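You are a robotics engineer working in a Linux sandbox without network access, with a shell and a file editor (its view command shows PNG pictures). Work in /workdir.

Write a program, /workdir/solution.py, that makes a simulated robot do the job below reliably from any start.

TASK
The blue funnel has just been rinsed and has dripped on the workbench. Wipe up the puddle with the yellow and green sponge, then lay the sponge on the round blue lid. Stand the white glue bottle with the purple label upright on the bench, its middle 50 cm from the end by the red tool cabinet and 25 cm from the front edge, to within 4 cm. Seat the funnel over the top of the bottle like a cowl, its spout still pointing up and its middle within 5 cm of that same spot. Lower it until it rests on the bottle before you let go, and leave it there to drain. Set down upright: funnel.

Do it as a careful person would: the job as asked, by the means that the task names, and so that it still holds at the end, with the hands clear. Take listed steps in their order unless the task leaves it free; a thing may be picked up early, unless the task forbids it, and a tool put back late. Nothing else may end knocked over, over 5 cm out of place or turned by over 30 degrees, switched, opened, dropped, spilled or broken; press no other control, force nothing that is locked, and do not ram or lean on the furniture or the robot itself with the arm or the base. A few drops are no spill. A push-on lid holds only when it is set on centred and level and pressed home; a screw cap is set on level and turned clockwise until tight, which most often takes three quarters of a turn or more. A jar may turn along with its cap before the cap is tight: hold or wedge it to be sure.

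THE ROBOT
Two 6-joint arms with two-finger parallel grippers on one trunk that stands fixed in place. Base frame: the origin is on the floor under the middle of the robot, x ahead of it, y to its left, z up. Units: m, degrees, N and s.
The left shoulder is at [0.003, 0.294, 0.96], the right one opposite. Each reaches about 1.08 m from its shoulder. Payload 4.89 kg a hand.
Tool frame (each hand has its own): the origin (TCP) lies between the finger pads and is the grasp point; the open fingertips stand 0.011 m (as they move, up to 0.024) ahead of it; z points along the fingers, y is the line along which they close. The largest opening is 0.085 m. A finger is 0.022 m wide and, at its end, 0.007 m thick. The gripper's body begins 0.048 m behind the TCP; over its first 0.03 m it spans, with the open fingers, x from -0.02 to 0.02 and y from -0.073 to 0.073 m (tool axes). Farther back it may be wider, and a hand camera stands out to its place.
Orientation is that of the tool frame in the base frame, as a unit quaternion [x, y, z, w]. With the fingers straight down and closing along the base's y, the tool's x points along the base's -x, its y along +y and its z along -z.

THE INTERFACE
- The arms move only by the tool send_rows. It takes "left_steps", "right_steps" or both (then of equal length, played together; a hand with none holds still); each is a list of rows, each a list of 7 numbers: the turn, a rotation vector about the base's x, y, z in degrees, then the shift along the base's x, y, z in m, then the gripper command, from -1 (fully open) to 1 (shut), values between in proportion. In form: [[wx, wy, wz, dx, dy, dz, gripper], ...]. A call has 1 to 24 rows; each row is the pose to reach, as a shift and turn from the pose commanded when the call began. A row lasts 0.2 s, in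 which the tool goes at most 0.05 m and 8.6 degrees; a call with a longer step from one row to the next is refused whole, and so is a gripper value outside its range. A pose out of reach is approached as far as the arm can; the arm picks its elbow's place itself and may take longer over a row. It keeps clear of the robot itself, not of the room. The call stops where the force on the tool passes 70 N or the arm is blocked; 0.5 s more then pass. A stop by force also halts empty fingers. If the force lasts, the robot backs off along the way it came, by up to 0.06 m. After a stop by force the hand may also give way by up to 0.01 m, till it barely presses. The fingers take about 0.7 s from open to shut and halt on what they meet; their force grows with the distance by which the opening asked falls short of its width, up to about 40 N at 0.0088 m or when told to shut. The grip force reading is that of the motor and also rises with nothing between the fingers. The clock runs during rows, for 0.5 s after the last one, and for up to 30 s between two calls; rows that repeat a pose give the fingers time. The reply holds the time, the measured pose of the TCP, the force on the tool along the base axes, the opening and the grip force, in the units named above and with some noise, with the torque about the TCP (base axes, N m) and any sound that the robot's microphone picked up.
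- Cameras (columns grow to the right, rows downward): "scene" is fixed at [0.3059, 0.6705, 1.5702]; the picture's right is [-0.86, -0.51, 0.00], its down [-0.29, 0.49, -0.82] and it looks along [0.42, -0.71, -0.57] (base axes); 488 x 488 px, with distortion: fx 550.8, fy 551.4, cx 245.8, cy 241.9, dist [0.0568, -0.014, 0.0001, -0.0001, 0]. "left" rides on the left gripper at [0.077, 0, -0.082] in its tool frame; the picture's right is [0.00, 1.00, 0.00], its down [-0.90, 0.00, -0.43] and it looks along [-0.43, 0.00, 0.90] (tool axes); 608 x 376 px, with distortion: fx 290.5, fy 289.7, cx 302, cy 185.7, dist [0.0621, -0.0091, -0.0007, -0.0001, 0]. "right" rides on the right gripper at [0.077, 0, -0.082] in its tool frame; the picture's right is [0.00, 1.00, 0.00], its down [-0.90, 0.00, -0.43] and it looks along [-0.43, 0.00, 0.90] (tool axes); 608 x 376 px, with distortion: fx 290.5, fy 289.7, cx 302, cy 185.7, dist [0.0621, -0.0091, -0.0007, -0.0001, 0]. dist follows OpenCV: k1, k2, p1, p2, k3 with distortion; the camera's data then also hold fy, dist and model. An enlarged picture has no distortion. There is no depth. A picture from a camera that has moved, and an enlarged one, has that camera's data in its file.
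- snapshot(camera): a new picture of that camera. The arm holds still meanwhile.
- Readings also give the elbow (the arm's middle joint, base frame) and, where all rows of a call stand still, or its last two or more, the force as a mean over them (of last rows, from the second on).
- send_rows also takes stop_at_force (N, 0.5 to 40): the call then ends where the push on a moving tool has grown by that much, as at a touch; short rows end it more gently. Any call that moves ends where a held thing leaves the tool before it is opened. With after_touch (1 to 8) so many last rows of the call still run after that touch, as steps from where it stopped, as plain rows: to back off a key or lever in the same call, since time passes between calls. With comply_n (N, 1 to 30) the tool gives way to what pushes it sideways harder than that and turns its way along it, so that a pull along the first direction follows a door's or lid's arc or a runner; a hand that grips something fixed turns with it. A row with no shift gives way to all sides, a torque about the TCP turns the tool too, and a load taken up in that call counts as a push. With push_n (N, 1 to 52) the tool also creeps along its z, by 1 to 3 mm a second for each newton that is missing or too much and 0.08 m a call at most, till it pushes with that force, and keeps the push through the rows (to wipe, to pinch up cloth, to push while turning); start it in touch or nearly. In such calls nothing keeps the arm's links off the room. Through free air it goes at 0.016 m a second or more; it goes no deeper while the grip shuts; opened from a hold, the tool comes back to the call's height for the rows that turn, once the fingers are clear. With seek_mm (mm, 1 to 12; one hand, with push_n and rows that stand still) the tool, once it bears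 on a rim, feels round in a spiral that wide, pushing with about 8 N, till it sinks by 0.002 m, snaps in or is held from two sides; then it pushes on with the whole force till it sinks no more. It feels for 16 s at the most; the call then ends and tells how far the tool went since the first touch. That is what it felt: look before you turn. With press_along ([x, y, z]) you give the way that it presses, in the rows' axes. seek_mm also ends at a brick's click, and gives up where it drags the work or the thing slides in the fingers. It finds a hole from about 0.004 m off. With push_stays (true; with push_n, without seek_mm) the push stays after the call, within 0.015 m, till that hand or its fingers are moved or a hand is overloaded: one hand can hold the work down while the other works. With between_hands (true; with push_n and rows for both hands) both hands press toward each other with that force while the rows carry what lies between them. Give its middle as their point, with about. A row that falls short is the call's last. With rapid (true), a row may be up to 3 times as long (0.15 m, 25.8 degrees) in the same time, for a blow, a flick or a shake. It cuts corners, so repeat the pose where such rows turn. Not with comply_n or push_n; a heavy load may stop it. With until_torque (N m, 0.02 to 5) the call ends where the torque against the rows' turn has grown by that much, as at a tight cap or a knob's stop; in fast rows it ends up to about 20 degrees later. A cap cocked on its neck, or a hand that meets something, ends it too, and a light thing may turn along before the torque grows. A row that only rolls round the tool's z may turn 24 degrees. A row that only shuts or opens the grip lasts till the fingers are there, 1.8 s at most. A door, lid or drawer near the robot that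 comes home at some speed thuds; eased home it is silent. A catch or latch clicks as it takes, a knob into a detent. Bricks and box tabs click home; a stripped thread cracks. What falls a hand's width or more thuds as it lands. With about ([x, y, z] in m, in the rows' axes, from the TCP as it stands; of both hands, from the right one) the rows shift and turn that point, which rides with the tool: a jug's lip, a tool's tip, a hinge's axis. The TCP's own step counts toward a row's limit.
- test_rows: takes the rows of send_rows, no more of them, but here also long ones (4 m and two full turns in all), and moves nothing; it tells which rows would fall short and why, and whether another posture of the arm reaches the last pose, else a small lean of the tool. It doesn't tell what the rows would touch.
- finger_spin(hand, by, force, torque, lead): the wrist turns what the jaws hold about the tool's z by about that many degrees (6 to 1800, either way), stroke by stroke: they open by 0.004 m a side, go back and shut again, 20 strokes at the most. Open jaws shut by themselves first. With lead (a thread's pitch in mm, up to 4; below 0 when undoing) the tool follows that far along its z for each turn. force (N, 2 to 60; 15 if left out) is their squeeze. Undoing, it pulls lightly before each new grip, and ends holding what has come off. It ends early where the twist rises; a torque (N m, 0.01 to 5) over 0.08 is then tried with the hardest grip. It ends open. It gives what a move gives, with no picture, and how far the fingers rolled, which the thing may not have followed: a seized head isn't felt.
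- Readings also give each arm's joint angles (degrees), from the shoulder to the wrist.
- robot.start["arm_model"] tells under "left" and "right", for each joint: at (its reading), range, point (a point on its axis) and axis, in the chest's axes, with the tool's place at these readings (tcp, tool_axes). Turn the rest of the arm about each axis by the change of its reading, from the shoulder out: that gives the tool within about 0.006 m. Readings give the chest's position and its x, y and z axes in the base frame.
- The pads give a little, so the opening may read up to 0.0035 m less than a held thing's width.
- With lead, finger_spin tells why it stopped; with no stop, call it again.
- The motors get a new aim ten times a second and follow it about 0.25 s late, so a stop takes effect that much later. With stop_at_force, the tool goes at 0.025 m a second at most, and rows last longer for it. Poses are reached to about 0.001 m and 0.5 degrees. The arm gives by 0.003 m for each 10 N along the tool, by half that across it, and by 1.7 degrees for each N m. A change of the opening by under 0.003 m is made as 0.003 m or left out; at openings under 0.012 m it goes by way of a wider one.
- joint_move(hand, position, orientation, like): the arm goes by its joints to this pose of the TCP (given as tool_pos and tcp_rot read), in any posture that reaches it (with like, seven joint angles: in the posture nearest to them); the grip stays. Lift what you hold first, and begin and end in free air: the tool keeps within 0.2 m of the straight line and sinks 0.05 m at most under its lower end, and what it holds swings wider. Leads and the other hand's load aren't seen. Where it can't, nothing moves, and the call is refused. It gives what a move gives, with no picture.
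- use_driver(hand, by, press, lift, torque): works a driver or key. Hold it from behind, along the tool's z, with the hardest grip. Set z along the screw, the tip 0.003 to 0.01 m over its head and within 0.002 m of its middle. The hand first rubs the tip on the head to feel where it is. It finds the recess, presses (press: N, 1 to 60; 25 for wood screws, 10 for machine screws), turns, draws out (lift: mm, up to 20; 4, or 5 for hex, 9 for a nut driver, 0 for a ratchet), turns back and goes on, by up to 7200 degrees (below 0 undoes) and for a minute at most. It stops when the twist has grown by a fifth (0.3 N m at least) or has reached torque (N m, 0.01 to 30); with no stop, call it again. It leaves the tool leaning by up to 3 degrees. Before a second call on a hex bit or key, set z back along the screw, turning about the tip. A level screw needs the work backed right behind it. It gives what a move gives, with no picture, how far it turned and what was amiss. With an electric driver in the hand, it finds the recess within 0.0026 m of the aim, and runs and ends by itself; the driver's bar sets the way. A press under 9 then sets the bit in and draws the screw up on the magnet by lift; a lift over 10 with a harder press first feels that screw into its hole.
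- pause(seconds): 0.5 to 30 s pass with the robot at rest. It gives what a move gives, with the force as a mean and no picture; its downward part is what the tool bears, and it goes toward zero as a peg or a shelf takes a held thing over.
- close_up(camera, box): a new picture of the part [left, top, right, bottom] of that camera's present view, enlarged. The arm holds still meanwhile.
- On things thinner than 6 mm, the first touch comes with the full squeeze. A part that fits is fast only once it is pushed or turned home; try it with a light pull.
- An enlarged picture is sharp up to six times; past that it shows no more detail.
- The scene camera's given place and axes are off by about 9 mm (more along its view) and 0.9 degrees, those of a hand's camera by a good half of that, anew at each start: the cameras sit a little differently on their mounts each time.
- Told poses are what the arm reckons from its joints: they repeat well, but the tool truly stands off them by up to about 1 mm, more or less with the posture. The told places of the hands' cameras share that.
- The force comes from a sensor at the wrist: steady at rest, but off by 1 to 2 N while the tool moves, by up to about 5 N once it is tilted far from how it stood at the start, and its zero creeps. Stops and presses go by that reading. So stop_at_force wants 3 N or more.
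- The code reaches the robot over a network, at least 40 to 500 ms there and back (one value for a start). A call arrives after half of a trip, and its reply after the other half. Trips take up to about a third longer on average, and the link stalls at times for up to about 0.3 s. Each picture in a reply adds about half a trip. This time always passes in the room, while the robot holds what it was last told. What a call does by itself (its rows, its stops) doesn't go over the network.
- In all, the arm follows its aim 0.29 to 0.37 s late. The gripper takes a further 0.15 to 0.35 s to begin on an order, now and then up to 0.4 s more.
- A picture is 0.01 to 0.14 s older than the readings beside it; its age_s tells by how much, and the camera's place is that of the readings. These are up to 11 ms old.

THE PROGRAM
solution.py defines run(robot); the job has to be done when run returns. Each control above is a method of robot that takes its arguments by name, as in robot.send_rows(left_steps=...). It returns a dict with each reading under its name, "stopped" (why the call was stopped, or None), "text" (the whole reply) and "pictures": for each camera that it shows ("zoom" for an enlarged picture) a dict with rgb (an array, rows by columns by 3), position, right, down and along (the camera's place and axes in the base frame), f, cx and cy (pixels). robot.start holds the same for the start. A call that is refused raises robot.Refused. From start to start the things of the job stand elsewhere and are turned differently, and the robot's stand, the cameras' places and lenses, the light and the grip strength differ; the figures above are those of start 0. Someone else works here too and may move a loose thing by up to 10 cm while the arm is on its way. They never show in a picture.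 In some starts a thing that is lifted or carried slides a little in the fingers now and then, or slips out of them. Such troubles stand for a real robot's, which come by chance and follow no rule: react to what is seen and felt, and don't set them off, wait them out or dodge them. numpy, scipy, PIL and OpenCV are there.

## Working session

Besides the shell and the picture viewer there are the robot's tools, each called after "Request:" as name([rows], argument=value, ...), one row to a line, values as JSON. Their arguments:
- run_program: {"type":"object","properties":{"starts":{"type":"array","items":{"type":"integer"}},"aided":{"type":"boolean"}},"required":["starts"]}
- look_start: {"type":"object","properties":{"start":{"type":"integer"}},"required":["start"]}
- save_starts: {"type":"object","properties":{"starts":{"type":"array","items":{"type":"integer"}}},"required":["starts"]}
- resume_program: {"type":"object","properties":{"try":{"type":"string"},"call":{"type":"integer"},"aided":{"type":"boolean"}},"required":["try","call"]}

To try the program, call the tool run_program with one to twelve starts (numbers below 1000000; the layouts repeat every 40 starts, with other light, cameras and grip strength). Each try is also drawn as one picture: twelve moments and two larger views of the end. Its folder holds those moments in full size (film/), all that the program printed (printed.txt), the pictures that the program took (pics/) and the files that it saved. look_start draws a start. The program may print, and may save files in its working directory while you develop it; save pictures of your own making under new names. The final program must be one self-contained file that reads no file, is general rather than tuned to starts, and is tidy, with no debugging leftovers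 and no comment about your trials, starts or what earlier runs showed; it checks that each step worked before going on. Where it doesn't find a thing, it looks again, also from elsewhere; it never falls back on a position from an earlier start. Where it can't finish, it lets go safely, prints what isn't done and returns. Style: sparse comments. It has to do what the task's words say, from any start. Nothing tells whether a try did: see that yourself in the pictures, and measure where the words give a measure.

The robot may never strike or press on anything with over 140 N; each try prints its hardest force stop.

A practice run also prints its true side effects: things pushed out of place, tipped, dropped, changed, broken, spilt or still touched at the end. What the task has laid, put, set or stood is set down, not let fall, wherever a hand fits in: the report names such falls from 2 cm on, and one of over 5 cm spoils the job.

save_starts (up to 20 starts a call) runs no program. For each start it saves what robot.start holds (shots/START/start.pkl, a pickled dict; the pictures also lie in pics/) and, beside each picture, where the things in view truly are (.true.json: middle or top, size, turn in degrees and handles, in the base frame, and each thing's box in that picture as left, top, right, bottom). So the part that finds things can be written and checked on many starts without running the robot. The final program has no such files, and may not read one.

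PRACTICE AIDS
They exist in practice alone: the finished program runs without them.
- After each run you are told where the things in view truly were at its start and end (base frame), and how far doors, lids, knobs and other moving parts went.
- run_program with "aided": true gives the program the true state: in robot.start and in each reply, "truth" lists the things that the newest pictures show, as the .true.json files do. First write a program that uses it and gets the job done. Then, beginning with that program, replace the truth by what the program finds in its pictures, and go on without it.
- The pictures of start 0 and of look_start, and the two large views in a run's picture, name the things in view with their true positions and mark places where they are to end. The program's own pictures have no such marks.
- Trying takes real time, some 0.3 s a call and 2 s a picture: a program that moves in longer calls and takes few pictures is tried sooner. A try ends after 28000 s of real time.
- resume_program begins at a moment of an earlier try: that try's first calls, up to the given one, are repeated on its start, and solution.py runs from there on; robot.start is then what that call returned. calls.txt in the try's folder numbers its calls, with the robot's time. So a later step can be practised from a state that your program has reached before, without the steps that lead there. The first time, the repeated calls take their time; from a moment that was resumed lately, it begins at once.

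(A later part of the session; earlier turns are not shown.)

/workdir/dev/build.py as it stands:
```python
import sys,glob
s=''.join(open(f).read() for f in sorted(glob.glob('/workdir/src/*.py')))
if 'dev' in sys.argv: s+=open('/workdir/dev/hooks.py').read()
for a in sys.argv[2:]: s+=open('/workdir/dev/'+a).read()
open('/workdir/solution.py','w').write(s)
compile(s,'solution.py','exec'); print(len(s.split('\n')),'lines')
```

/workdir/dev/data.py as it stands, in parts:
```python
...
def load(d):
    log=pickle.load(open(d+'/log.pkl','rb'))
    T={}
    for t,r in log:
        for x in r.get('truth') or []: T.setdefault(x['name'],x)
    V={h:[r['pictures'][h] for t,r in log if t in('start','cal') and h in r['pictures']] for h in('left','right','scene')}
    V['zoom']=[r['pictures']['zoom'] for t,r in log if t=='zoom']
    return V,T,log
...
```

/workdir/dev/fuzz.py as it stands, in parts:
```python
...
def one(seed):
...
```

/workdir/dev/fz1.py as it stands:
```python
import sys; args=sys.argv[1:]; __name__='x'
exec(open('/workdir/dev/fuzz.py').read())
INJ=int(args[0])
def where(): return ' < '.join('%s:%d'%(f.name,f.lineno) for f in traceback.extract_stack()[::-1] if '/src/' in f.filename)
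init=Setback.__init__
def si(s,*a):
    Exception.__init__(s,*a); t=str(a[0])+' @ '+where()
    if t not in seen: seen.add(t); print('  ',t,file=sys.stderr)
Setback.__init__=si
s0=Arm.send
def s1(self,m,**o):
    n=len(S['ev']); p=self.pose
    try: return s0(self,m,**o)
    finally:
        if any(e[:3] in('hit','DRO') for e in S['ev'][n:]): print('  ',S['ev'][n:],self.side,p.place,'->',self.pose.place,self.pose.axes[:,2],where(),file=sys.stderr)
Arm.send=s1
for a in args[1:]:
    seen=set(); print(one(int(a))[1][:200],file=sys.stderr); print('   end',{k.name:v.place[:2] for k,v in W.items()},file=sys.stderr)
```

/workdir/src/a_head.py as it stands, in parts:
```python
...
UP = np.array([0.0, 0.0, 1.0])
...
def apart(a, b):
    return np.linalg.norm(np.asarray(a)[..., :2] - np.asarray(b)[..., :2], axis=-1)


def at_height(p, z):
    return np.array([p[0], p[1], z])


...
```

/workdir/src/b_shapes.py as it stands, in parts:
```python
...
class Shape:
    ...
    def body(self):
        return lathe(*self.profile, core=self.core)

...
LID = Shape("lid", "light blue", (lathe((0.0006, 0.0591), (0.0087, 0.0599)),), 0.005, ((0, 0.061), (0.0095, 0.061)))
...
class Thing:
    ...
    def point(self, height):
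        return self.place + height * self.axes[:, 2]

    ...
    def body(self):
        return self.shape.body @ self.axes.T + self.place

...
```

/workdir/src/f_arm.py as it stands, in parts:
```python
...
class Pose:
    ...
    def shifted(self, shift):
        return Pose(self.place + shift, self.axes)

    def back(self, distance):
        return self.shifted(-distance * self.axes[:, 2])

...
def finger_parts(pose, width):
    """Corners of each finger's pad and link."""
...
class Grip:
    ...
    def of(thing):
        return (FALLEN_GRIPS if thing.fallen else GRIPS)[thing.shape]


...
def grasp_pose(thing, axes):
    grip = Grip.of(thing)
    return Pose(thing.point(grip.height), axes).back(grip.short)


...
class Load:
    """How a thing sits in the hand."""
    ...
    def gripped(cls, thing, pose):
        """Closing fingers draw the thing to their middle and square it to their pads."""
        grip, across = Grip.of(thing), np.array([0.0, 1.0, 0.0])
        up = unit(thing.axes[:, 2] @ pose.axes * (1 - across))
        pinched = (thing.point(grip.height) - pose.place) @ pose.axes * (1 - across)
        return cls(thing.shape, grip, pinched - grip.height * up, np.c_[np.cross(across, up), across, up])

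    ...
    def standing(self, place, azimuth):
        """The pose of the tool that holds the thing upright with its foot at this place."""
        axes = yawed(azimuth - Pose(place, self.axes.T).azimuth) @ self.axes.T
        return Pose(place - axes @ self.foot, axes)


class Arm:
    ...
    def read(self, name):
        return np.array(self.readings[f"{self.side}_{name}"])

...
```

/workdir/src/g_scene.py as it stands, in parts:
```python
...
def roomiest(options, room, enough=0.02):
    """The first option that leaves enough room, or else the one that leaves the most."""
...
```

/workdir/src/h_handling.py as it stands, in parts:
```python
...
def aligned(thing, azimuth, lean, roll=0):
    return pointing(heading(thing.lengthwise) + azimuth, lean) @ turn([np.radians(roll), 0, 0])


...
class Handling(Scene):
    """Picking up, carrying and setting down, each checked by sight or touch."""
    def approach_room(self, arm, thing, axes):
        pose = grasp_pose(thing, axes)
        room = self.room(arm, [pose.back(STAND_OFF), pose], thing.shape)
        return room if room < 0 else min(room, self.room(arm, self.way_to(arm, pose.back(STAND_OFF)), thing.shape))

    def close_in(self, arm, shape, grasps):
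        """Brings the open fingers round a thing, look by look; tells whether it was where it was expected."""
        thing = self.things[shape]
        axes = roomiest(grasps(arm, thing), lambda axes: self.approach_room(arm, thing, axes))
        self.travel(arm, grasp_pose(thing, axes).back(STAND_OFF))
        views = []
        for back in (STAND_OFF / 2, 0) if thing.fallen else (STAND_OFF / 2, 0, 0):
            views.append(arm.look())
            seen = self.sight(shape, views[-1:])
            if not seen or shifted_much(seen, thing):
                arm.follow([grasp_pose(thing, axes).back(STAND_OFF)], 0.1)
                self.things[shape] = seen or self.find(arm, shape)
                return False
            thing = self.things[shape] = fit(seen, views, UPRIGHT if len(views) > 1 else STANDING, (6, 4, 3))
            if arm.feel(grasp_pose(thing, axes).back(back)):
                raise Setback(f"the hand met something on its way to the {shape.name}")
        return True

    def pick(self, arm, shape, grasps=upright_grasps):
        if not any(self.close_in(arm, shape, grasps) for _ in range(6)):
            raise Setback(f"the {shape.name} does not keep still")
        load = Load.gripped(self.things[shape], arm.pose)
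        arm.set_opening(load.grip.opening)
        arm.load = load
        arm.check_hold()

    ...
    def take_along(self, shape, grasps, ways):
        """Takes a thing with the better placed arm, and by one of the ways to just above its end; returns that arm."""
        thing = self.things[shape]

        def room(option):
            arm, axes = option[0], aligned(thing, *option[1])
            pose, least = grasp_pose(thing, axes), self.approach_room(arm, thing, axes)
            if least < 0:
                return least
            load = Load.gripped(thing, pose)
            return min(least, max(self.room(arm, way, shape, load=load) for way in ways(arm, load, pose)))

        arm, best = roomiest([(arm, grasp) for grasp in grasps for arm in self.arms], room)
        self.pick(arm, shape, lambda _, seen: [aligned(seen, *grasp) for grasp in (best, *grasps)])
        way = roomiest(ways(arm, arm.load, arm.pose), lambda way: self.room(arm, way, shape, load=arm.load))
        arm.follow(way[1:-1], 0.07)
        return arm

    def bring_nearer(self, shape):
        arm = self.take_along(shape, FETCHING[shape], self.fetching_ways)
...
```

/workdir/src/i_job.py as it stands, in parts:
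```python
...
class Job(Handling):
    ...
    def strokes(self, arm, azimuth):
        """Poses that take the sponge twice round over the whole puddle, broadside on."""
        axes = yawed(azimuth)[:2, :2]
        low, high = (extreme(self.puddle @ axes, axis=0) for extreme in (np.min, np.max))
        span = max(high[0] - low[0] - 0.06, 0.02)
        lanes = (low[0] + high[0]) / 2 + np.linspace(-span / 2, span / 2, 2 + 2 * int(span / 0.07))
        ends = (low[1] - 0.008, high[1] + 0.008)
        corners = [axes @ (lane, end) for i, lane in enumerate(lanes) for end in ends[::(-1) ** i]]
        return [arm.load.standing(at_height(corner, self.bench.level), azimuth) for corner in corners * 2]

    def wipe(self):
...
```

```bash
cd /workdir; export OMP_NUM_THREADS=1 OPENBLAS_NUM_THREADS=1; python dev/fz1.py 0 109 116 339 390 176 230 341 2>&1 | cut -c1-330
```

```text
   there is no clear way within reach @ roomiest:31 < close_in:37 < <genexpr>:53 < pick:53 < pick_sponge:194 < wipe:55 < work:140 < run:159
   there is no clear way within reach @ roomiest:31 < carry:100 < wipe:60 < work:140 < run:159
109 lid [ 0.74 -0.28] S [0.208 0.146] a-144 B [-0.041  0.629] F [0.087 0.465] | moved lid fetch | Setback: there is no clear way within reach. x12 / Not done: wiping up the puddle; laying the sponge o
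   end {'lid': array([ 0.763, -0.197]), 'sponge': array([ 0.86, -0.1 ]), 'glue bottle': array([0.699, 0.349]), 'funnel': array([0.827, 0.185])}
   there is no clear way within reach @ roomiest:31 < close_in:37 < <genexpr>:53 < pick:53 < pick_sponge:194 < wipe:55 < work:140 < run:159
   there is no clear way within reach @ roomiest:31 < carry:100 < wipe:60 < work:140 < run:159
116 lid [ 0.69 -0.33] S [0.234 0.326] a-177 B [0.04  0.638] F [-0.034  0.46 ] | moved lid fetch | Setback: there is no clear way within reach. x12 / Not done: wiping up the puddle; laying the sponge o
   end {'lid': array([ 0.732, -0.243]), 'sponge': array([0.77, 0.  ]), 'glue bottle': array([0.73 , 0.308]), 'funnel': array([0.656, 0.13 ])}
   there is no clear way within reach @ roomiest:31 < close_in:37 < <genexpr>:53 < pick:53 < pick_sponge:194 < wipe:55 < work:140 < run:159
   there is no clear way within reach @ roomiest:31 < carry:100 < wipe:60 < work:140 < run:159
339 lid [ 0.69 -0.28] S [0.23  0.298] a69 B [0.037 0.635] F [-0.009  0.404] | moved lid fetch | Setback: there is no clear way within reach. x12 / Not done: wiping up the puddle; laying the sponge on 
   end {'lid': array([ 0.649, -0.199]), 'sponge': array([0.78, 0.  ]), 'glue bottle': array([0.727, 0.355]), 'funnel': array([0.681, 0.124])}
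   there is no clear way within reach @ roomiest:31 < close_in:37 < <genexpr>:53 < pick:53 < pick_sponge:194 < wipe:55 < work:140 < run:159
   there is no clear way within reach @ roomiest:31 < carry:100 < wipe:60 < work:140 < run:159
390 lid [ 0.74 -0.28] S [0.205 0.195] a69 B [0.054 0.676] F [0.075 0.407] | moved lid fetch | Setback: there is no clear way within reach. x12 / Not done: wiping up the puddle; laying the sponge on th
   end {'lid': array([ 0.728, -0.215]), 'sponge': array([ 0.85, -0.14]), 'glue bottle': array([0.794, 0.396]), 'funnel': array([0.815, 0.127])}
   there is no clear way within reach @ roomiest:31 < close_in:37 < <genexpr>:53 < pick:53 < pick_sponge:194 < wipe:55 < work:140 < run:159
   there is no clear way within reach @ roomiest:31 < take_along:180 < bring_nearer:185 < pick_sponge:197 < wipe:55 < work:140 < run:159
   there is no clear way within reach @ roomiest:31 < carry:100 < put:132 < put_aside:145 < free_hands:218 < run:163
176 lid [ 0.74 -0.33] S [0.231 0.302] a-64 B [-0.008  0.669] F [-0.052  0.511] | fetch fetch fetch fetch | Setback: there is no clear way within reach. x4 / Done: 
   end {'lid': array([ 0.74, -0.33]), 'sponge': array([ 0.74, -0.33]), 'glue bottle': array([ 0.841, -0.047]), 'funnel': array([ 0.841, -0.047])}
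   there is no clear way within reach @ roomiest:31 < close_in:37 < <genexpr>:53 < pick:53 < pick_sponge:194 < wipe:55 < work:140 < run:159
   there is no clear way within reach @ roomiest:31 < take_along:180 < bring_nearer:185 < pick_sponge:197 < wipe:55 < work:140 < run:159
   there is no clear way within reach @ roomiest:31 < carry:100 < put:132 < put_aside:145 < free_hands:218 < run:163
230 lid [ 0.74 -0.33] S [0.229 0.338] a144 B [0.105 0.679] F [-0.03   0.564] | fetch fetch fetch moved glue bottle | Setback: there is no clear way within reach. x2 / Done: 
   end {'lid': array([ 0.74, -0.33]), 'sponge': array([ 0.74, -0.33]), 'glue bottle': array([ 0.841, -0.047]), 'funnel': array([ 0.841, -0.047])}
   there is no clear way within reach @ roomiest:31 < close_in:37 < <genexpr>:53 < pick:53 < pick_sponge:194 < wipe:55 < work:140 < run:159
   there is no clear way within reach @ roomiest:31 < take_along:180 < bring_nearer:185 < pick_sponge:197 < wipe:55 < work:140 < run:159
341 lid [ 0.74 -0.28] S [0.172 0.317] a25 B [-0.021  0.663] F [-0.07   0.484] | moved sponge fetch | Setback: there is no clear way within reach. / Done: 
   end {'lid': array([ 0.74, -0.28]), 'sponge': array([ 0.74, -0.28]), 'glue bottle': array([0.839, 0.003]), 'funnel': array([0.839, 0.003])}
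```

```bash
cd /workdir; cat dev/events.py | head -50; ls runs | wc -l; ls runs | tail -5; ls runs/$(ls runs | tail -1)
```

```text
import sys,glob,re,pickle,numpy as np
for d in [d for p in sys.argv[1:] for d in sorted(glob.glob(f'/workdir/runs/{p}_start*'),key=lambda s:int(s.split('start')[1]))]:
    L=open(d+'/trace.txt').read().split('\n'); ev=[]; prev=None; low=[]; ms=[]
    for i,l in enumerate(L):
        if '! SETBACK' in l: ev.append('L%d:%s'%(i+1,l.split(':',1)[1].strip()))
        if '> close_in' in l and '> pick' not in L[i-1]: ev.append('L%d:re-aim %s'%(i+1,l.split()[3]))
        if '> find' in l or '> bring' in l or '> put_aside' in l: ev.append('L%d:%s'%(i+1,l.split()[1]))
        if '= lower' in l: low.append(l.split()[2])
        if '= sight' in l: ms.append(float(l.split()[-1]) if 'None' not in l else 0)
        if '= wet' in l and l.count('([')!=(0 if prev else 1): ev.append('L%d:%s'%(i+1,l[17:120]))
        if '= wet' in l: prev=1
        if 'thud' in l or 'Traceback' in l: ev.append('L%d:%s'%(i+1,'thud' if 'thud' in l else 'CRASH'))
    print(d.split('/')[-1],'lower',' '.join(low),'| least match %.2f'%min(ms or [0]),'|','; '.join(ev))
130
026_start28
026_start29
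027_start20
027_start25
027_start65
calls.txt
film
film.png
log.pkl
pics
printed.txt
solution.py
trace.txt
```

```bash
cd /workdir; cat > dev/t20.py <<'E'
import glob,pickle,numpy as np,os
from collections import Counter
C=Counter()
for d in sorted(glob.glob('/workdir/runs/0*_start*')):
    if not os.path.exists(d+'/log.pkl'): continue
    L=pickle.load(open(d+'/log.pkl','rb'))
    last={}; ev=[]
    for i,r in enumerate(L['log']):
        R=r[2]
        if not isinstance(R,dict): continue
        for t in R.get('truth') or []:
            if 'centre' not in t: continue
            n=t['name']; c=np.array(t['centre'])
            if n not in last: last[n]=c; continue
            if n not in [e[0] for e in ev] and np.linalg.norm(c[:2]-last[n][:2])>0.015:
                g=[R.get(s+'_grip_width',1) for s in('left','right')]
                ev.append((n,i,round(float(np.linalg.norm(c[:2]-last[n][:2])),3),min(g)>0.08))
    o=[e for e in ev if e[3]]
    if last: C['runs']+=1
    for e in o: C[e[0]]+=1
    if o: print(d[-14:],o)
print(C)
E
python dev/t20.py | tail -50
```

```text
Traceback (most recent call last):
  File "/workdir/dev/t20.py", line 8, in <module>
    for i,r in enumerate(L['log']):
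                         ~^^^^^^^
TypeError: list indices must be integers or slices, not str
```

```bash
cd /workdir; sed -i "s/    last={}; ev=\[\]/    if not isinstance(L,dict): continue\n    last={}; ev=[]/" dev/t20.py; python dev/t20.py | tail -60
```

```text
ns/014_start13 [('wire offcut', 12, 0.044, True), ('red power lead', 12, 0.03, True), ('black power lead', 16, 0.033, True), ('battery pack', 19, 0.055, True), ('heat-shrink sleeve', 23, 0.029, True), ('yellow motor lead', 96, 0.017, True)]
ns/014_start15 [('wire offcut', 12, 0.247, True), ('red power lead', 13, 0.03, True), ('black power lead', 13, 0.033, True), ('yellow motor lead', 16, 0.017, True), ('battery pack', 19, 0.055, True), ('lid', 66, 0.026, True)]
ns/014_start19 [('wire offcut', 12, 0.044, True), ('red power lead', 12, 0.03, True), ('black power lead', 16, 0.033, True), ('battery pack', 19, 0.164, True), ('funnel', 53, 0.061, True)]
ns/015_start14 [('wire offcut', 12, 0.044, True), ('red power lead', 16, 0.03, True), ('battery pack', 19, 0.055, True), ('black power lead', 77, 0.033, True)]
ns/015_start18 [('red power lead', 16, 0.03, True), ('black power lead', 16, 0.033, True), ('wire offcut', 19, 0.044, True), ('battery pack', 19, 0.055, True)]
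uns/015_start9 [('wire offcut', 12, 0.044, True), ('red power lead', 16, 0.03, True), ('battery pack', 19, 0.164, True)]
ns/016_start14 [('wire offcut', 13, 0.044, True), ('red power lead', 16, 0.03, True), ('battery pack', 19, 0.055, True)]
uns/016_start9 [('wire offcut', 12, 0.044, True), ('red power lead', 16, 0.03, True), ('battery pack', 19, 0.164, True)]
ns/017_start10 [('red power lead', 16, 0.03, True), ('black power lead', 16, 0.033, True), ('battery pack', 19, 0.164, True), ('wire offcut', 19, 0.044, True)]
ns/017_start14 [('wire offcut', 13, 0.044, True), ('red power lead', 16, 0.03, True), ('battery pack', 19, 0.055, True), ('black power lead', 51, 0.033, True)]
ns/017_start15 [('black power lead', 12, 0.033, True), ('wire offcut', 12, 0.247, True), ('red power lead', 13, 0.03, True), ('yellow motor lead', 16, 0.017, True), ('battery pack', 19, 0.055, True), ('funnel', 72, 0.06, True)]
ns/017_start18 [('red power lead', 16, 0.03, True), ('black power lead', 16, 0.033, True), ('wire offcut', 19, 0.044, True), ('battery pack', 19, 0.055, True), ('yellow motor lead', 49, 0.017, True)]
ns/017_start19 [('wire offcut', 12, 0.044, True), ('red power lead', 12, 0.03, True), ('black power lead', 16, 0.033, True), ('battery pack', 19, 0.164, True)]
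ns/017_start41 [('red power lead', 12, 0.03, True), ('wire offcut', 12, 0.247, True), ('black power lead', 13, 0.033, True), ('yellow motor lead', 16, 0.017, True), ('battery pack', 19, 0.164, True), ('heat-shrink sleeve', 19, 0.029, True)]
ns/017_start42 [('wire offcut', 16, 0.044, True), ('red power lead', 16, 0.03, True), ('black power lead', 16, 0.033, True), ('battery pack', 19, 0.164, True), ('yellow motor lead', 49, 0.017, True)]
ns/017_start43 [('wire offcut', 12, 0.044, True), ('red power lead', 16, 0.03, True), ('black power lead', 16, 0.033, True), ('battery pack', 19, 0.164, True)]
ns/017_start46 [('red power lead', 16, 0.03, True), ('black power lead', 16, 0.033, True), ('wire offcut', 19, 0.271, True), ('battery pack', 20, 0.164, True), ('glue bottle', 59, 0.018, True), ('yellow motor lead', 77, 0.017, True)]
ns/017_start47 [('wire offcut', 12, 0.248, True), ('red power lead', 16, 0.03, True), ('black power lead', 16, 0.033, True), ('yellow motor lead', 16, 0.017, True), ('battery pack', 19, 0.164, True)]
ns/017_start51 [('red power lead', 16, 0.03, True), ('black power lead', 16, 0.033, True), ('wire offcut', 17, 0.248, True), ('battery pack', 20, 0.164, True)]
uns/017_start9 [('wire offcut', 12, 0.044, True), ('red power lead', 16, 0.03, True), ('battery pack', 19, 0.164, True), ('black power lead', 49, 0.033, True), ('yellow motor lead', 49, 0.017, True), ('funnel', 71, 0.035, True)]
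ns/018_start40 [('red power lead', 16, 0.03, True), ('black power lead', 16, 0.033, True), ('battery pack', 19, 0.164, True), ('wire offcut', 19, 0.044, True), ('yellow motor lead', 49, 0.017, True)]
ns/018_start44 [('wire offcut', 12, 0.247, True), ('red power lead', 13, 0.03, True), ('black power lead', 13, 0.033, True), ('yellow motor lead', 16, 0.017, True), ('battery pack', 19, 0.164, True), ('heat-shrink sleeve', 19, 0.029, True)]
ns/018_start45 [('red power lead', 16, 0.03, True), ('black power lead', 16, 0.033, True), ('wire offcut', 19, 0.044, True), ('battery pack', 20, 0.164, True), ('heat-shrink sleeve', 66, 0.029, True)]
ns/018_start48 [('wire offcut', 12, 0.044, True), ('red power lead', 16, 0.03, True), ('battery pack', 19, 0.055, True), ('heat-shrink sleeve', 22, 0.029, True), ('black power lead', 50, 0.033, True)]
ns/018_start49 [('wire offcut', 12, 0.044, True), ('red power lead', 16, 0.03, True), ('black power lead', 16, 0.033, True), ('battery pack', 19, 0.164, True), ('yellow motor lead', 50, 0.017, True)]
ns/018_start50 [('red power lead', 16, 0.03, True), ('black power lead', 16, 0.033, True), ('wire offcut', 19, 0.044, True), ('battery pack', 20, 0.164, True)]
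ns/018_start52 [('red power lead', 16, 0.03, True), ('black power lead', 16, 0.033, True), ('wire offcut', 19, 0.044, True), ('battery pack', 20, 0.164, True), ('funnel', 69, 0.036, True)]
ns/018_start53 [('wire offcut', 12, 0.044, True), ('red power lead', 12, 0.03, True), ('black power lead', 16, 0.033, True), ('battery pack', 19, 0.055, True), ('heat-shrink sleeve', 23, 0.029, True), ('yellow motor lead', 50, 0.017, True)]
ns/018_start54 [('wire offcut', 12, 0.044, True), ('red power lead', 16, 0.03, True), ('black power lead', 17, 0.033, True), ('battery pack', 19, 0.164, True), ('funnel', 72, 0.059, True)]
ns/018_start55 [('red power lead', 12, 0.03, True), ('wire offcut', 12, 0.248, True), ('black power lead', 16, 0.033, True), ('yellow motor lead', 16, 0.017, True), ('battery pack', 19, 0.055, True)]
ns/018_start56 [('red power lead', 16, 0.03, True), ('black power lead', 16, 0.033, True), ('wire offcut', 19, 0.044, True), ('battery pack', 19, 0.164, True), ('yellow motor lead', 49, 0.017, True)]
ns/018_start57 [('wire offcut', 16, 0.044, True), ('red power lead', 16, 0.03, True), ('black power lead', 16, 0.033, True), ('battery pack', 20, 0.055, True)]
ns/019_start15 [('wire offcut', 12, 0.247, True), ('red power lead', 13, 0.03, True), ('black power lead', 13, 0.033, True), ('yellow motor lead', 16, 0.017, True), ('battery pack', 19, 0.055, True)]
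ns/019_start19 [('wire offcut', 12, 0.044, True), ('red power lead', 16, 0.03, True), ('black power lead', 16, 0.033, True), ('battery pack', 19, 0.164, True)]
ns/019_start45 [('red power lead', 16, 0.03, True), ('black power lead', 16, 0.033, True), ('wire offcut', 19, 0.044, True), ('battery pack', 20, 0.164, True), ('heat-shrink sleeve', 65, 0.029, True)]
ns/019_start58 [('red power lead', 16, 0.03, True), ('black power lead', 16, 0.033, True), ('wire offcut', 19, 0.044, True), ('battery pack', 19, 0.055, True), ('heat-shrink sleeve', 23, 0.029, True), ('yellow motor lead', 49, 0.017, True)]
ns/019_start59 [('wire offcut', 12, 0.044, True), ('red power lead', 12, 0.03, True), ('black power lead', 16, 0.033, True), ('yellow motor lead', 28, 0.017, True)]
uns/019_start6 [('red power lead', 16, 0.03, True), ('black power lead', 16, 0.033, True), ('battery pack', 19, 0.164, True), ('wire offcut', 19, 0.271, True)]
ns/019_start80 [('red power lead', 16, 0.03, True), ('black power lead', 16, 0.033, True), ('battery pack', 19, 0.164, True), ('wire offcut', 19, 0.044, True), ('yellow motor lead', 49, 0.017, True), ('heat-shrink sleeve', 112, 0.029, True)]
ns/019_start81 [('wire offcut', 12, 0.248, True), ('red power lead', 13, 0.03, True), ('black power lead', 13, 0.033, True), ('yellow motor lead', 16, 0.017, True), ('battery pack', 19, 0.055, True)]
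ns/019_start85 [('red power lead', 16, 0.03, True), ('black power lead', 16, 0.033, True), ('wire offcut', 19, 0.044, True), ('heat-shrink sleeve', 19, 0.029, True), ('battery pack', 20, 0.164, True)]
ns/019_start86 [('red power lead', 16, 0.03, True), ('black power lead', 16, 0.033, True), ('wire offcut', 17, 0.248, True), ('battery pack', 19, 0.164, True), ('yellow motor lead', 77, 0.017, True)]
ns/019_start95 [('wire offcut', 12, 0.247, True), ('red power lead', 13, 0.03, True), ('black power lead', 16, 0.033, True), ('yellow motor lead', 16, 0.017, True), ('battery pack', 20, 0.055, True)]
ns/019_start99 [('wire offcut', 12, 0.044, True), ('red power lead', 12, 0.03, True), ('black power lead', 16, 0.033, True), ('battery pack', 20, 0.055, True)]
s/025_start133 [('red power lead', 12, 0.03, True), ('wire offcut', 12, 0.044, True), ('black power lead', 16, 0.033, True), ('battery pack', 19, 0.055, True), ('heat-shrink sleeve', 22, 0.029, True), ('yellow motor lead', 51, 0.017, True)]
s/025_start134 [('wire offcut', 12, 0.044, True), ('red power lead', 16, 0.03, True), ('battery pack', 19, 0.164, True)]
s/025_start164 [('red power lead', 12, 0.03, True), ('wire offcut', 12, 0.248, True), ('black power lead', 16, 0.033, True), ('yellow motor lead', 16, 0.017, True), ('battery pack', 19, 0.055, True), ('heat-shrink sleeve', 19, 0.029, True), ('funnel', 71, 0.036, True)]
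s/025_start179 [('wire offcut', 12, 0.044, True), ('red power lead', 12, 0.03, True), ('black power lead', 16, 0.033, True), ('battery pack', 19, 0.164, True), ('yellow motor lead', 49, 0.017, True)]
s/025_start204 [('red power lead', 12, 0.03, True), ('black power lead', 12, 0.033, True), ('wire offcut', 12, 0.248, True), ('yellow motor lead', 16, 0.017, True), ('battery pack', 19, 0.055, True), ('heat-shrink sleeve', 19, 0.029, True)]
s/025_start207 [('wire offcut', 12, 0.247, True), ('red power lead', 16, 0.03, True), ('black power lead', 16, 0.033, True), ('yellow motor lead', 16, 0.017, True), ('battery pack', 20, 0.164, True), ('black battery lead', 50, 0.143, True)]
s/025_start208 [('wire offcut', 12, 0.044, True), ('red power lead', 16, 0.03, True), ('battery pack', 19, 0.164, True), ('black power lead', 152, 0.033, True)]
s/025_start210 [('red power lead', 16, 0.03, True), ('black power lead', 16, 0.033, True), ('wire offcut', 19, 0.044, True)]
s/025_start283 [('wire offcut', 12, 0.044, True), ('red power lead', 16, 0.03, True), ('black power lead', 16, 0.033, True), ('battery pack', 20, 0.055, True), ('black battery lead', 50, 0.143, True)]
s/025_start292 [('red power lead', 16, 0.03, True), ('black power lead', 16, 0.033, True), ('wire offcut', 19, 0.044, True), ('heat-shrink sleeve', 19, 0.029, True), ('battery pack', 20, 0.164, True)]
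s/025_start296 [('red power lead', 16, 0.03, True), ('black power lead', 16, 0.033, True), ('wire offcut', 19, 0.044, True), ('battery pack', 35, 0.164, True)]
ns/025_start59 [('wire offcut', 12, 0.044, True), ('red power lead', 12, 0.03, True), ('black power lead', 16, 0.033, True), ('battery pack', 19, 0.164, True), ('yellow motor lead', 49, 0.017, True)]
ns/027_start20 [('red power lead', 16, 0.03, True), ('black power lead', 16, 0.033, True), ('wire offcut', 19, 0.044, True), ('battery pack', 21, 0.055, True)]
ns/027_start25 [('wire offcut', 16, 0.044, True), ('red power lead', 16, 0.03, True), ('battery pack', 20, 0.055, True), ('black power lead', 140, 0.033, True)]
ns/027_start65 [('wire offcut', 16, 0.044, True), ('red power lead', 16, 0.03, True), ('black power lead', 16, 0.033, True), ('battery pack', 19, 0.055, True)]
Counter({'runs': 88, 'red power lead': 88, 'wire offcut': 88, 'black power lead': 84, 'battery pack': 82, 'yellow motor lead': 50, 'heat-shrink sleeve': 20, 'funnel': 8, 'black battery lead': 2, 'lid': 1, 'glue bottle': 1})
```

```bash
cd /workdir; python dev/t20.py | grep -E "'(lid|sponge|glue bottle|funnel)'" | sed -E "s/\('[a-z -]*(lead|offcut|pack|sleeve)', [0-9]+, [0-9.]+, True\),? ?//g"; sed -n 55,70p runs/014_start15/calls.txt | cut -c1-200
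```

```text
ns/009_start12 [('funnel', 100, 0.057, True)]
ns/012_start15 [('funnel', 54, 0.061, True)]
ns/014_start15 [('lid', 66, 0.026, True)]
ns/014_start19 [('funnel', 53, 0.061, True)]
ns/017_start15 [('funnel', 72, 0.06, True)]
ns/017_start46 [('glue bottle', 59, 0.018, True), ]
uns/017_start9 [('funnel', 71, 0.035, True)]
ns/018_start52 [('funnel', 69, 0.036, True)]
ns/018_start54 [('funnel', 72, 0.059, True)]
s/025_start164 [('funnel', 71, 0.036, True)]
Counter({'runs': 88, 'red power lead': 88, 'wire offcut': 88, 'black power lead': 84, 'battery pack': 82, 'yellow motor lead': 50, 'heat-shrink sleeve': 20, 'funnel': 8, 'black battery lead': 2, 'lid': 1, 'glue bottle': 1})
55 114.9 s snapshot
56 117.8 s send_rows
57 117.9 s snapshot
58 121.0 s send_rows
59 121.1 s snapshot
60 122.2 s send_rows
61 124.6 s send_rows
62 129.3 s send_rows
63 129.4 s snapshot
64 133.0 s send_rows
65 135.0 s send_rows
66 137.2 s send_rows
67 140.8 s pause
68 145.0 s send_rows
69 146.9 s send_rows
70 147.0 s snapshot
```

```bash
cd /workdir; cp -r src src_bak_028; python - <<'E'
import re
p='src/h_handling.py'; s=open(p).read()
old=s[s.index('        thing = self.things[shape]\n\n        def room(option):'):s.index('        way = roomiest(ways(arm, arm.load, arm.pose)')]
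new='''
        def room(option):
            (arm, axes), thing = option, self.things[shape]
            pose, least = grasp_pose(thing, axes), self.approach_room(arm, thing, axes)
            if least < 0:
                return least
            load = Load.gripped(thing, pose)
            return min(least, max(self.room(arm, way, shape, load=load) for way in ways(arm, load, pose)))

        def best(arms):
            return roomiest([(arm, aligned(self.things[shape], *grasp)) for grasp in grasps for arm in arms], room)

        arm = best(self.arms)[0]
        self.pick(arm, shape, lambda *_: [best([arm])[1]])
'''
s=s.replace(old,new); open(p,'w').write(s)
p='src/i_job.py'; s=open(p).read()
s=s.replace('''        return [arm.load.standing(at_height(corner, self.bench.level), azimuth) for corner in corners * 2]
''','''        corners = np.roll(corners * 2, -apart(corners, self.things[LID].place).argmax(), axis=0)
        return [arm.load.standing(at_height(corner, self.bench.level), azimuth) for corner in corners]
''')
s=s.replace('"""Poses that take the sponge twice round over the whole puddle, broadside on."""','"""Poses that take the sponge twice round over the whole puddle, broadside on, beginning far from the lid."""')
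open(p,'w').write(s)
E
export OMP_NUM_THREADS=1 OPENBLAS_NUM_THREADS=1; time python dev/fz1.py 0 109 116 339 390 176 230 341 2>&1 | cut -c1-330
```

```text
   there is no clear way within reach @ roomiest:31 < close_in:37 < <genexpr>:53 < pick:53 < pick_sponge:196 < wipe:56 < work:141 < run:160
109 lid [ 0.74 -0.28] S [0.208 0.146] a-144 B [-0.041  0.629] F [0.087 0.465] | moved lid fetch | Done: 
   end {'lid': array([ 0.763, -0.197]), 'sponge': array([ 0.763, -0.197]), 'glue bottle': array([0.839, 0.003]), 'funnel': array([0.839, 0.003])}
   there is no clear way within reach @ roomiest:31 < close_in:37 < <genexpr>:53 < pick:53 < pick_sponge:196 < wipe:56 < work:141 < run:160
116 lid [ 0.69 -0.33] S [0.234 0.326] a-177 B [0.04  0.638] F [-0.034  0.46 ] | moved lid fetch | Done: 
   end {'lid': array([ 0.732, -0.243]), 'sponge': array([ 0.732, -0.243]), 'glue bottle': array([ 0.786, -0.049]), 'funnel': array([ 0.786, -0.049])}
   there is no clear way within reach @ roomiest:31 < close_in:37 < <genexpr>:53 < pick:53 < pick_sponge:196 < wipe:56 < work:141 < run:160
339 lid [ 0.69 -0.28] S [0.23  0.298] a69 B [0.037 0.635] F [-0.009  0.404] | moved lid fetch | Done: 
   end {'lid': array([ 0.649, -0.199]), 'sponge': array([ 0.649, -0.199]), 'glue bottle': array([ 0.787, -0.002]), 'funnel': array([ 0.787, -0.002])}
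   there is no clear way within reach @ roomiest:31 < close_in:37 < <genexpr>:53 < pick:53 < pick_sponge:196 < wipe:56 < work:141 < run:160
390 lid [ 0.74 -0.28] S [0.205 0.195] a69 B [0.054 0.676] F [0.075 0.407] | moved lid fetch | Done: 
   end {'lid': array([ 0.728, -0.215]), 'sponge': array([ 0.728, -0.215]), 'glue bottle': array([0.839, 0.003]), 'funnel': array([0.839, 0.003])}
   there is no clear way within reach @ roomiest:31 < close_in:37 < <genexpr>:53 < pick:53 < pick_sponge:196 < wipe:56 < work:141 < run:160
   there is no clear way within reach @ roomiest:31 < take_along:182 < bring_nearer:187 < pick_sponge:199 < wipe:56 < work:141 < run:160
   there is no clear way within reach @ roomiest:31 < carry:100 < put:132 < put_aside:145 < free_hands:220 < run:164
176 lid [ 0.74 -0.33] S [0.231 0.302] a-64 B [-0.008  0.669] F [-0.052  0.511] | fetch fetch fetch fetch | Setback: there is no clear way within reach. x4 / Done: 
   end {'lid': array([ 0.74, -0.33]), 'sponge': array([ 0.74, -0.33]), 'glue bottle': array([ 0.841, -0.047]), 'funnel': array([ 0.841, -0.047])}
   there is no clear way within reach @ roomiest:31 < close_in:37 < <genexpr>:53 < pick:53 < pick_sponge:196 < wipe:56 < work:141 < run:160
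   there is no clear way within reach @ roomiest:31 < take_along:182 < bring_nearer:187 < pick_sponge:199 < wipe:56 < work:141 < run:160
   there is no clear way within reach @ roomiest:31 < carry:100 < put:132 < put_aside:145 < free_hands:220 < run:164
230 lid [ 0.74 -0.33] S [0.229 0.338] a144 B [0.105 0.679] F [-0.03   0.564] | fetch fetch fetch moved glue bottle | Setback: there is no clear way within reach. x2 / Done: 
   end {'lid': array([ 0.74, -0.33]), 'sponge': array([ 0.74, -0.33]), 'glue bottle': array([ 0.841, -0.047]), 'funnel': array([ 0.841, -0.047])}
   there is no clear way within reach @ roomiest:31 < close_in:37 < <genexpr>:53 < pick:53 < pick_sponge:196 < wipe:56 < work:141 < run:160
   there is no clear way within reach @ roomiest:31 < take_along:182 < bring_nearer:187 < pick_sponge:199 < wipe:56 < work:141 < run:160
341 lid [ 0.74 -0.28] S [0.172 0.317] a25 B [-0.021  0.663] F [-0.07   0.484] | moved sponge fetch | Setback: there is no clear way within reach. / Done: 
   end {'lid': array([ 0.74, -0.28]), 'sponge': array([ 0.74, -0.28]), 'glue bottle': array([0.839, 0.003]), 'funnel': array([0.839, 0.003])}
real	0m37.025s
user	0m36.421s
sys	0m0.481s
```

```bash
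cd /workdir; cat > dev/fz2.py <<'E'
import sys; args=sys.argv[1:]; __name__='x'
exec(open('/workdir/dev/fuzz.py').read())
INJ=0
fw=Handling.fetching_ways
def f2(j,arm,load,pose):
    ws=list(fw(j,arm,load,pose))
    if arm.load:
        print(arm.side,'pose',pose.place,'z',pose.axes[:,2],'ang',np.degrees(arm.angles),file=sys.stderr)
        print('  rooms',[round(j.room(arm,w,load.shape,load=load),4) for w in ws],'to',ws[0][-1].place,ws[-1][-1].place,file=sys.stderr)
        w=ws[0]; print('  parts',[round(j.room(arm,w[:k],load.shape,load=load),4) for k in range(1,6)],file=sys.stderr)
    return ws
Handling.fetching_ways=f2
for a in args: print(one(int(a))[1][:200],file=sys.stderr)
E
export OMP_NUM_THREADS=1 OPENBLAS_NUM_THREADS=1; python dev/fz2.py 176 230 341 2>&1 | cut -c1-330
```

```text
left pose [ 0.971 -0.028  0.829] z [ 0.341 -0.385 -0.858] ang [ 14.623  77.163  22.082 125.744  73.375 -43.412]
  rooms [-1.0, -1.0, -1.0, -1.0, -1.0, -1.0, -1.0, -1.0, -1.0, -1.0, -1.0, -1.0] to [ 0.81  -0.03   0.829] [ 0.83  -0.06   0.829]
  parts [-1.0, -1.0, -1.0, -1.0, -1.0]
left pose [ 0.974 -0.026  0.829] z [ 0.367 -0.36  -0.858] ang [ 14.948  77.065  22.535 127.183  75.351 -39.392]
  rooms [-1.0, -1.0, -1.0, -1.0, -1.0, -1.0, -1.0, -1.0, -1.0, -1.0, -1.0, -1.0] to [ 0.82  -0.04   0.829] [ 0.83  -0.06   0.829]
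  parts [-1.0, -1.0, -1.0, -1.0, -1.0]
left pose [ 0.977 -0.024  0.829] z [ 0.392 -0.333 -0.858] ang [ 15.284  77.066  22.746 128.327  77.399 -35.437]
  rooms [-1.0, -1.0, -1.0, -1.0, -1.0, -1.0, -1.0, -1.0, -1.0, -1.0, -1.0, -1.0] to [ 0.82  -0.04   0.829] [ 0.83  -0.06   0.829]
  parts [-1.0, -1.0, -1.0, -1.0, -1.0]
left pose [ 0.979 -0.022  0.829] z [ 0.414 -0.305 -0.858] ang [ 15.629  77.168  22.71  129.174  79.508 -31.538]
  rooms [-1.0, -1.0, -1.0, -1.0, -1.0, -1.0, -1.0, -1.0, -1.0, -1.0, -1.0, -1.0] to [ 0.81  -0.02   0.829] [ 0.83  -0.06   0.829]
  parts [-1.0, -1.0, -1.0, -1.0, -1.0]
176 lid [ 0.74 -0.33] S [0.231 0.302] a-64 B [-0.008  0.669] F [-0.052  0.511] | fetch fetch fetch fetch | Setback: there is no clear way within reach. x4 / Done: 
left pose [0.969 0.008 0.829] z [ 0.322 -0.401 -0.858] ang [ 12.067  72.885  30.552 128.362  71.02  158.557]
  rooms [-1.0, -1.0, -1.0, -1.0, -1.0, -1.0, -1.0, -1.0, -1.0, -1.0, -1.0, -1.0] to [ 0.8   -0.01   0.829] [ 0.83  -0.06   0.829]
  parts [-1.0, -1.0, -1.0, -1.0, -1.0]
left pose [0.967 0.005 0.829] z [ 0.293 -0.423 -0.858] ang [ 11.835  73.452  29.048 126.024  69.275 154.435]
  rooms [-1.0, -1.0, -1.0, -1.0, -1.0, -1.0, -1.0, -1.0, -1.0, -1.0, -1.0, -1.0] to [ 0.8   -0.01   0.829] [ 0.83  -0.06   0.829]
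  parts [-1.0, -1.0, -1.0, -1.0, -1.0]
left pose [0.964 0.003 0.829] z [ 0.26  -0.427 -0.866] ang [ 11.856  74.415  26.289 122.284  68.633 137.34 ]
  rooms [np.float64(0.0021), -1.0, np.float64(0.0236), np.float64(0.0022), -1.0, np.float64(0.0236), np.float64(0.0061), -1.0, np.float64(0.0236), np.float64(0.0061), -1.0, np.float64(0.0236)] to [ 0.8   -0.01   0.829] [ 0.83  -0.06   0.829]
  parts [np.float64(0.0236), np.float64(0.0236), np.float64(0.0236), np.float64(0.0236), np.float64(0.0021)]
230 lid [ 0.74 -0.33] S [0.229 0.338] a144 B [0.105 0.679] F [-0.03   0.564] | fetch fetch fetch moved glue bottle | Setback: there is no clear way within reach. x2 / Done: 
left pose [ 0.962 -0.02   0.829] z [ 0.512 -0.047 -0.858] ang [ 20.209  74.354  28.608 133.057  97.635  26.469]
  rooms [-1.0, -1.0, -1.0, -1.0, -1.0, -1.0, -1.0, -1.0, -1.0, -1.0, -1.0, -1.0] to [0.78  0.03  0.829] [ 0.86  -0.14   0.829]
  parts [-1.0, -1.0, -1.0, -1.0, -1.0]
341 lid [ 0.74 -0.28] S [0.172 0.317] a25 B [-0.021  0.663] F [-0.07   0.484] | moved sponge fetch | Setback: there is no clear way within reach. / Done: 
```

```bash
cd /workdir; python - <<'E'
p='src/f_arm.py'; s=open(p).read()
s=s.replace('''    grip = Grip.of(thing)
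    return Pose(thing.point(grip.height), axes).back(grip.short)
''','''    """Where to grip a thing, high enough for the closing fingertips to clear what it stands on."""
    grip = Grip.of(thing)
    pose = Pose(thing.point(grip.height), axes).back(grip.short)
    gap = np.vstack(finger_parts(pose, grip.least_width))[:, 2].min() - thing.body[:, 2].min()
    return pose.shifted(max(0.004 - gap, 0) * UP)
''')
open(p,'w').write(s)
E
export OMP_NUM_THREADS=1 OPENBLAS_NUM_THREADS=1; python dev/fz1.py 0 176 230 341 2>&1 | cut -c1-230; time python dev/fuzz.py 0 0:460 | cut -c1-400
```

```text
   there is no clear way within reach @ roomiest:31 < close_in:37 < <genexpr>:53 < pick:53 < pick_sponge:196 < wipe:56 < work:141 < run:160
176 lid [ 0.74 -0.33] S [0.231 0.302] a-64 B [-0.008  0.669] F [-0.052  0.511] | fetch | Done: 
   end {'lid': array([ 0.74, -0.33]), 'sponge': array([ 0.74, -0.33]), 'glue bottle': array([ 0.841, -0.047]), 'funnel': array([ 0.841, -0.047])}
   there is no clear way within reach @ roomiest:31 < close_in:37 < <genexpr>:53 < pick:53 < pick_sponge:196 < wipe:56 < work:141 < run:160
230 lid [ 0.74 -0.33] S [0.229 0.338] a144 B [0.105 0.679] F [-0.03   0.564] | fetch moved glue bottle | Done: 
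   end {'lid': array([ 0.74, -0.33]), 'sponge': array([ 0.74, -0.33]), 'glue bottle': array([ 0.841, -0.047]), 'funnel': array([ 0.841, -0.047])}
   there is no clear way within reach @ roomiest:31 < close_in:37 < <genexpr>:53 < pick:53 < pick_sponge:196 < wipe:56 < work:141 < run:160
341 lid [ 0.74 -0.28] S [0.172 0.317] a25 B [-0.021  0.663] F [-0.07   0.484] | moved sponge fetch | Done: 
   end {'lid': array([ 0.74, -0.28]), 'sponge': array([ 0.74, -0.28]), 'glue bottle': array([0.839, 0.003]), 'funnel': array([0.839, 0.003])}
0 of 460 odd; 220 fetches; benches 9
real	7m15.566s
user	14m14.656s
sys	0m2.688s
```

```bash
cd /workdir; export OMP_NUM_THREADS=1 OPENBLAS_NUM_THREADS=1; time timeout 560 python dev/fuzz.py 3 500:860 | cut -c1-600
```

```text
508 lid [ 0.74 -0.28] S [0.232 0.094] a115 B [0.026 0.676] F [-0.016  0.35 ] | fetch inject46 inject55 inject88 DROP sponge | Done: 
514 lid [ 0.74 -0.28] S [0.131 0.168] a-78 B [0.091 0.665] F [0.01  0.497] | inject45 DROP glue bottle inject48 moved funnel inject84 | Done: 
525 lid [ 0.74 -0.33] S [0.111 0.076] a-158 B [0.096 0.648] F [-0.019  0.519] | inject25 inject28 inject98 DROP funnel | Done: 
533 lid [ 0.74 -0.33] S [0.227 0.145] a65 B [-0.007  0.625] F [0.024 0.337] | fetch inject25 inject70 DROP funnel inject72 moved glue bottle | Done: 
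540 lid [ 0.64 -0.33] S [0.115 0.337] a-72 B [-0.076  0.646] F [0.032 0.48 ] | inject15 inject80 DROP funnel inject107 | Done: 
553 lid [ 0.74 -0.33] S [0.15  0.283] a59 B [0.012 0.66 ] F [-0.075  0.54 ] | fetch inject20 DROP sponge inject41 inject77 moved glue bottle | Done: 
568 lid [ 0.74 -0.28] S [0.136 0.195] a154 B [0.088 0.665] F [-0.06   0.538] | moved lid inject16 inject36 inject83 DROP glue bottle | Done: 
594 lid [ 0.69 -0.33] S [0.181 0.28 ] a5 B [0.012 0.644] F [-0.062  0.542] | inject3 inject7 moved sponge fetch inject30 DROP sponge | Done: 
597 lid [ 0.74 -0.33] S [0.164 0.197] a35 B [0.089 0.626] F [-0.024  0.574] | inject17 inject22 DROP sponge inject48 moved glue bottle | Done: 
610 lid [ 0.74 -0.28] S [0.112 0.067] a55 B [0.054 0.625] F [0.032 0.343] | moved sponge inject15 inject90 DROP funnel inject104 | Done: 
621 lid [ 0.74 -0.33] S [0.234 0.159] a34 B [-0.012  0.673] F [0.012 0.497] | moved sponge fetch inject22 DROP sponge inject87 inject104 | Done: 
626 lid [ 0.64 -0.33] S [0.133 0.294] a33 B [0.026 0.658] F [-0.012  0.394] | moved lid inject32 DROP sponge inject48 | Done: 
635 lid [ 0.74 -0.28] S [0.21  0.208] a168 B [0.096 0.662] F [0.024 0.471] | moved sponge fetch inject88 inject89 DROP funnel inject101 | Done: 
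657 lid [ 0.74 -0.33] S [0.201 0.306] a-55 B [-0.043  0.667] F [0.067 0.403] | fetch inject28 inject59 DROP sponge moved funnel inject97 | Done: 
677 lid [ 0.74 -0.33] S [0.198 0.264] a30 B [0.07  0.673] F [-0.     0.531] | inject5 fetch inject25 DROP sponge moved funnel inject97 | Done: 
687 lid [ 0.69 -0.33] S [0.152 0.206] a-66 B [0.081 0.657] F [-0.012  0.485] | inject8 moved lid inject52 DROP glue bottle inject75 | Done: 
701 lid [ 0.74 -0.33] S [0.213 0.339] a-27 B [-0.02   0.624] F [0.077 0.423] | moved lid fetch inject60 inject84 DROP glue bottle inject107 | Done: 
714 lid [ 0.74 -0.28] S [0.137 0.286] a96 B [-0.057  0.654] F [0.058 0.488] | fetch inject29 inject75 DROP glue bottle inject106 | Done: 
726 lid [ 0.69 -0.33] S [0.125 0.269] a-73 B [0.008 0.653] F [0.006 0.525] | inject9 moved sponge inject73 DROP funnel inject108 | Done: 
727 lid [ 0.64 -0.28] S [0.133 0.163] a8 B [0.117 0.668] F [0.018 0.414] | inject19 inject63 inject86 DROP glue bottle moved funnel | Done: 
734 lid [ 0.74 -0.28] S [0.184 0.23 ] a32 B [-0.079  0.626] F [0.038 0.55 ] | moved lid fetch inject33 inject63 inject68 DROP sponge | Done: 
745 lid [ 0.64 -0.28] S [0.234 0.177] a-15 B [0.107 0.638] F [0.037 0.506] | inject27 inject51 inject89 DROP glue bottle moved funnel | Done: 
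748 lid [ 0.74 -0.28] S [0.188 0.197] a173 B [0.015 0.673] F [-0.044  0.382] | fetch inject21 DROP sponge inject42 inject78 moved glue bottle | Done: 
764 lid [ 0.74 -0.28] S [0.169 0.055] a-147 B [0.093 0.645] F [0.084 0.413] | inject10 inject42 DROP sponge moved funnel inject97 | Done: 
772 lid [ 0.64 -0.33] S [0.144 0.145] a-124 B [-0.024  0.661] F [-0.051  0.399] | inject36 moved funnel inject78 DROP funnel inject90 | Done: 
774 lid [ 0.64 -0.28] S [0.213 0.274] a63 B [0.087 0.629] F [0.    0.376] | moved glue bottle inject47 DROP glue bottle inject55 inject105 | Done: 
791 lid [ 0.74 -0.28] S [0.143 0.092] a69 B [-0.039  0.639] F [-0.03   0.491] | inject32 DROP sponge | Done: 
793 lid [ 0.74 -0.28] S [0.128 0.178] a-10 B [-0.06   0.656] F [-0.024  0.513] | inject15 moved funnel inject83 DROP funnel inject101 | Done: 
814 lid [ 0.74 -0.28] S [0.186 0.145] a54 B [0.108 0.631] F [-0.06   0.424] | fetch inject54 DROP sponge inject79 inject89 | Done: 
817 lid [ 0.69 -0.28] S [0.19  0.099] a-127 B [0.07  0.665] F [-0.007  0.554] | inject45 DROP glue bottle inject49 moved funnel | Done: 
849 lid [ 0.74 -0.33] S [0.144 0.069] a-45 B [-0.074  0.664] F [0.034 0.527] | moved sponge inject36 inject71 inject105 DROP funnel | Done: 
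real	9m20.016s
user	0m0.733s
sys	0m0.145s
```

```bash
cd /workdir; export OMP_NUM_THREADS=1 OPENBLAS_NUM_THREADS=1; python dev/fz1.py 3 791 540 774 626 2>&1 | cut -c1-260; python dev/build.py dev
```

```text
   injected 32 @ set_opening:235 < release:239 < let_go:118 < set_down:128 < put:133 < lay_sponge:78 < work:143 < run:160
   ['DROP sponge'] right [ 0.74  -0.28   0.838] -> [ 0.74  -0.28   0.878] [-0. -0. -1.] follow:216 < free_hands:229 < run:164
791 lid [ 0.74 -0.28] S [0.143 0.092] a69 B [-0.039  0.639] F [-0.03   0.491] | inject32 DROP sponge | Done: 
   end {'lid': array([ 0.74, -0.28]), 'sponge': array([ 0.74, -0.28]), 'glue bottle': array([0.839, 0.003]), 'funnel': array([0.839, 0.003])}
   injected 15 @ set_opening:235 < pick:56 < pick_sponge:196 < wipe:56 < work:141 < run:160
   injected 80 @ set_opening:235 < release:239 < let_go:118 < seat_funnel:136 < work:147 < run:160
   ['DROP funnel'] left [ 0.738 -0.051  0.986] -> [ 0.714 -0.035  1.015] [ 0.581 -0.404 -0.707] follow:216 < free_hands:229 < run:164
   injected 107 @ follow:216 < travel:79 < look_at:101 < seat_funnel:118 < work:147 < run:160
540 lid [ 0.64 -0.33] S [0.115 0.337] a-72 B [-0.076  0.646] F [0.032 0.48 ] | inject15 inject80 DROP funnel inject107 | Done: 
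   end {'lid': array([ 0.64, -0.33]), 'sponge': array([ 0.64, -0.33]), 'glue bottle': array([ 0.738, -0.051]), 'funnel': array([ 0.738, -0.051])}
   injected 47 @ set_opening:235 < release:239 < let_go:118 < set_down:128 < put:133 < stand_bottle:88 < work:145 < run:160
   ['DROP glue bottle'] left [ 0.732 -0.     0.948] -> [0.705 0.008 0.977] [ 0.677 -0.205 -0.707] follow:216 < free_hands:229 < run:164
   injected 55 @ follow:216 < look_round:90 < take_stock:146 < run:155
   injected 105 @ follow:216 < look_round:92 < take_stock:146 < run:155
774 lid [ 0.64 -0.28] S [0.213 0.274] a63 B [0.087 0.629] F [0.    0.376] | moved glue bottle inject47 DROP glue bottle inject55 inject105 | Done: 
   end {'lid': array([ 0.64, -0.28]), 'sponge': array([ 0.64, -0.28]), 'glue bottle': array([ 0.739, -0.003]), 'funnel': array([ 0.739, -0.003])}
   injected 32 @ set_opening:235 < release:239 < let_go:118 < set_down:128 < put:133 < lay_sponge:78 < work:143 < run:160
   ['DROP sponge'] right [ 0.721 -0.36   0.836] -> [ 0.721 -0.36   0.876] [-0. -0. -1.] follow:216 < free_hands:229 < run:164
   injected 48 @ follow:216 < feel:227 < close_in:48 < <genexpr>:53 < pick:53 < stand_bottle:87 < work:145 < run:160
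626 lid [ 0.64 -0.33] S [0.133 0.294] a33 B [0.026 0.658] F [-0.012  0.394] | moved lid inject32 DROP sponge inject48 | Done: 
   end {'lid': array([ 0.721, -0.36 ]), 'sponge': array([ 0.721, -0.36 ]), 'glue bottle': array([ 0.738, -0.051]), 'funnel': array([ 0.738, -0.051])}
1447 lines
```

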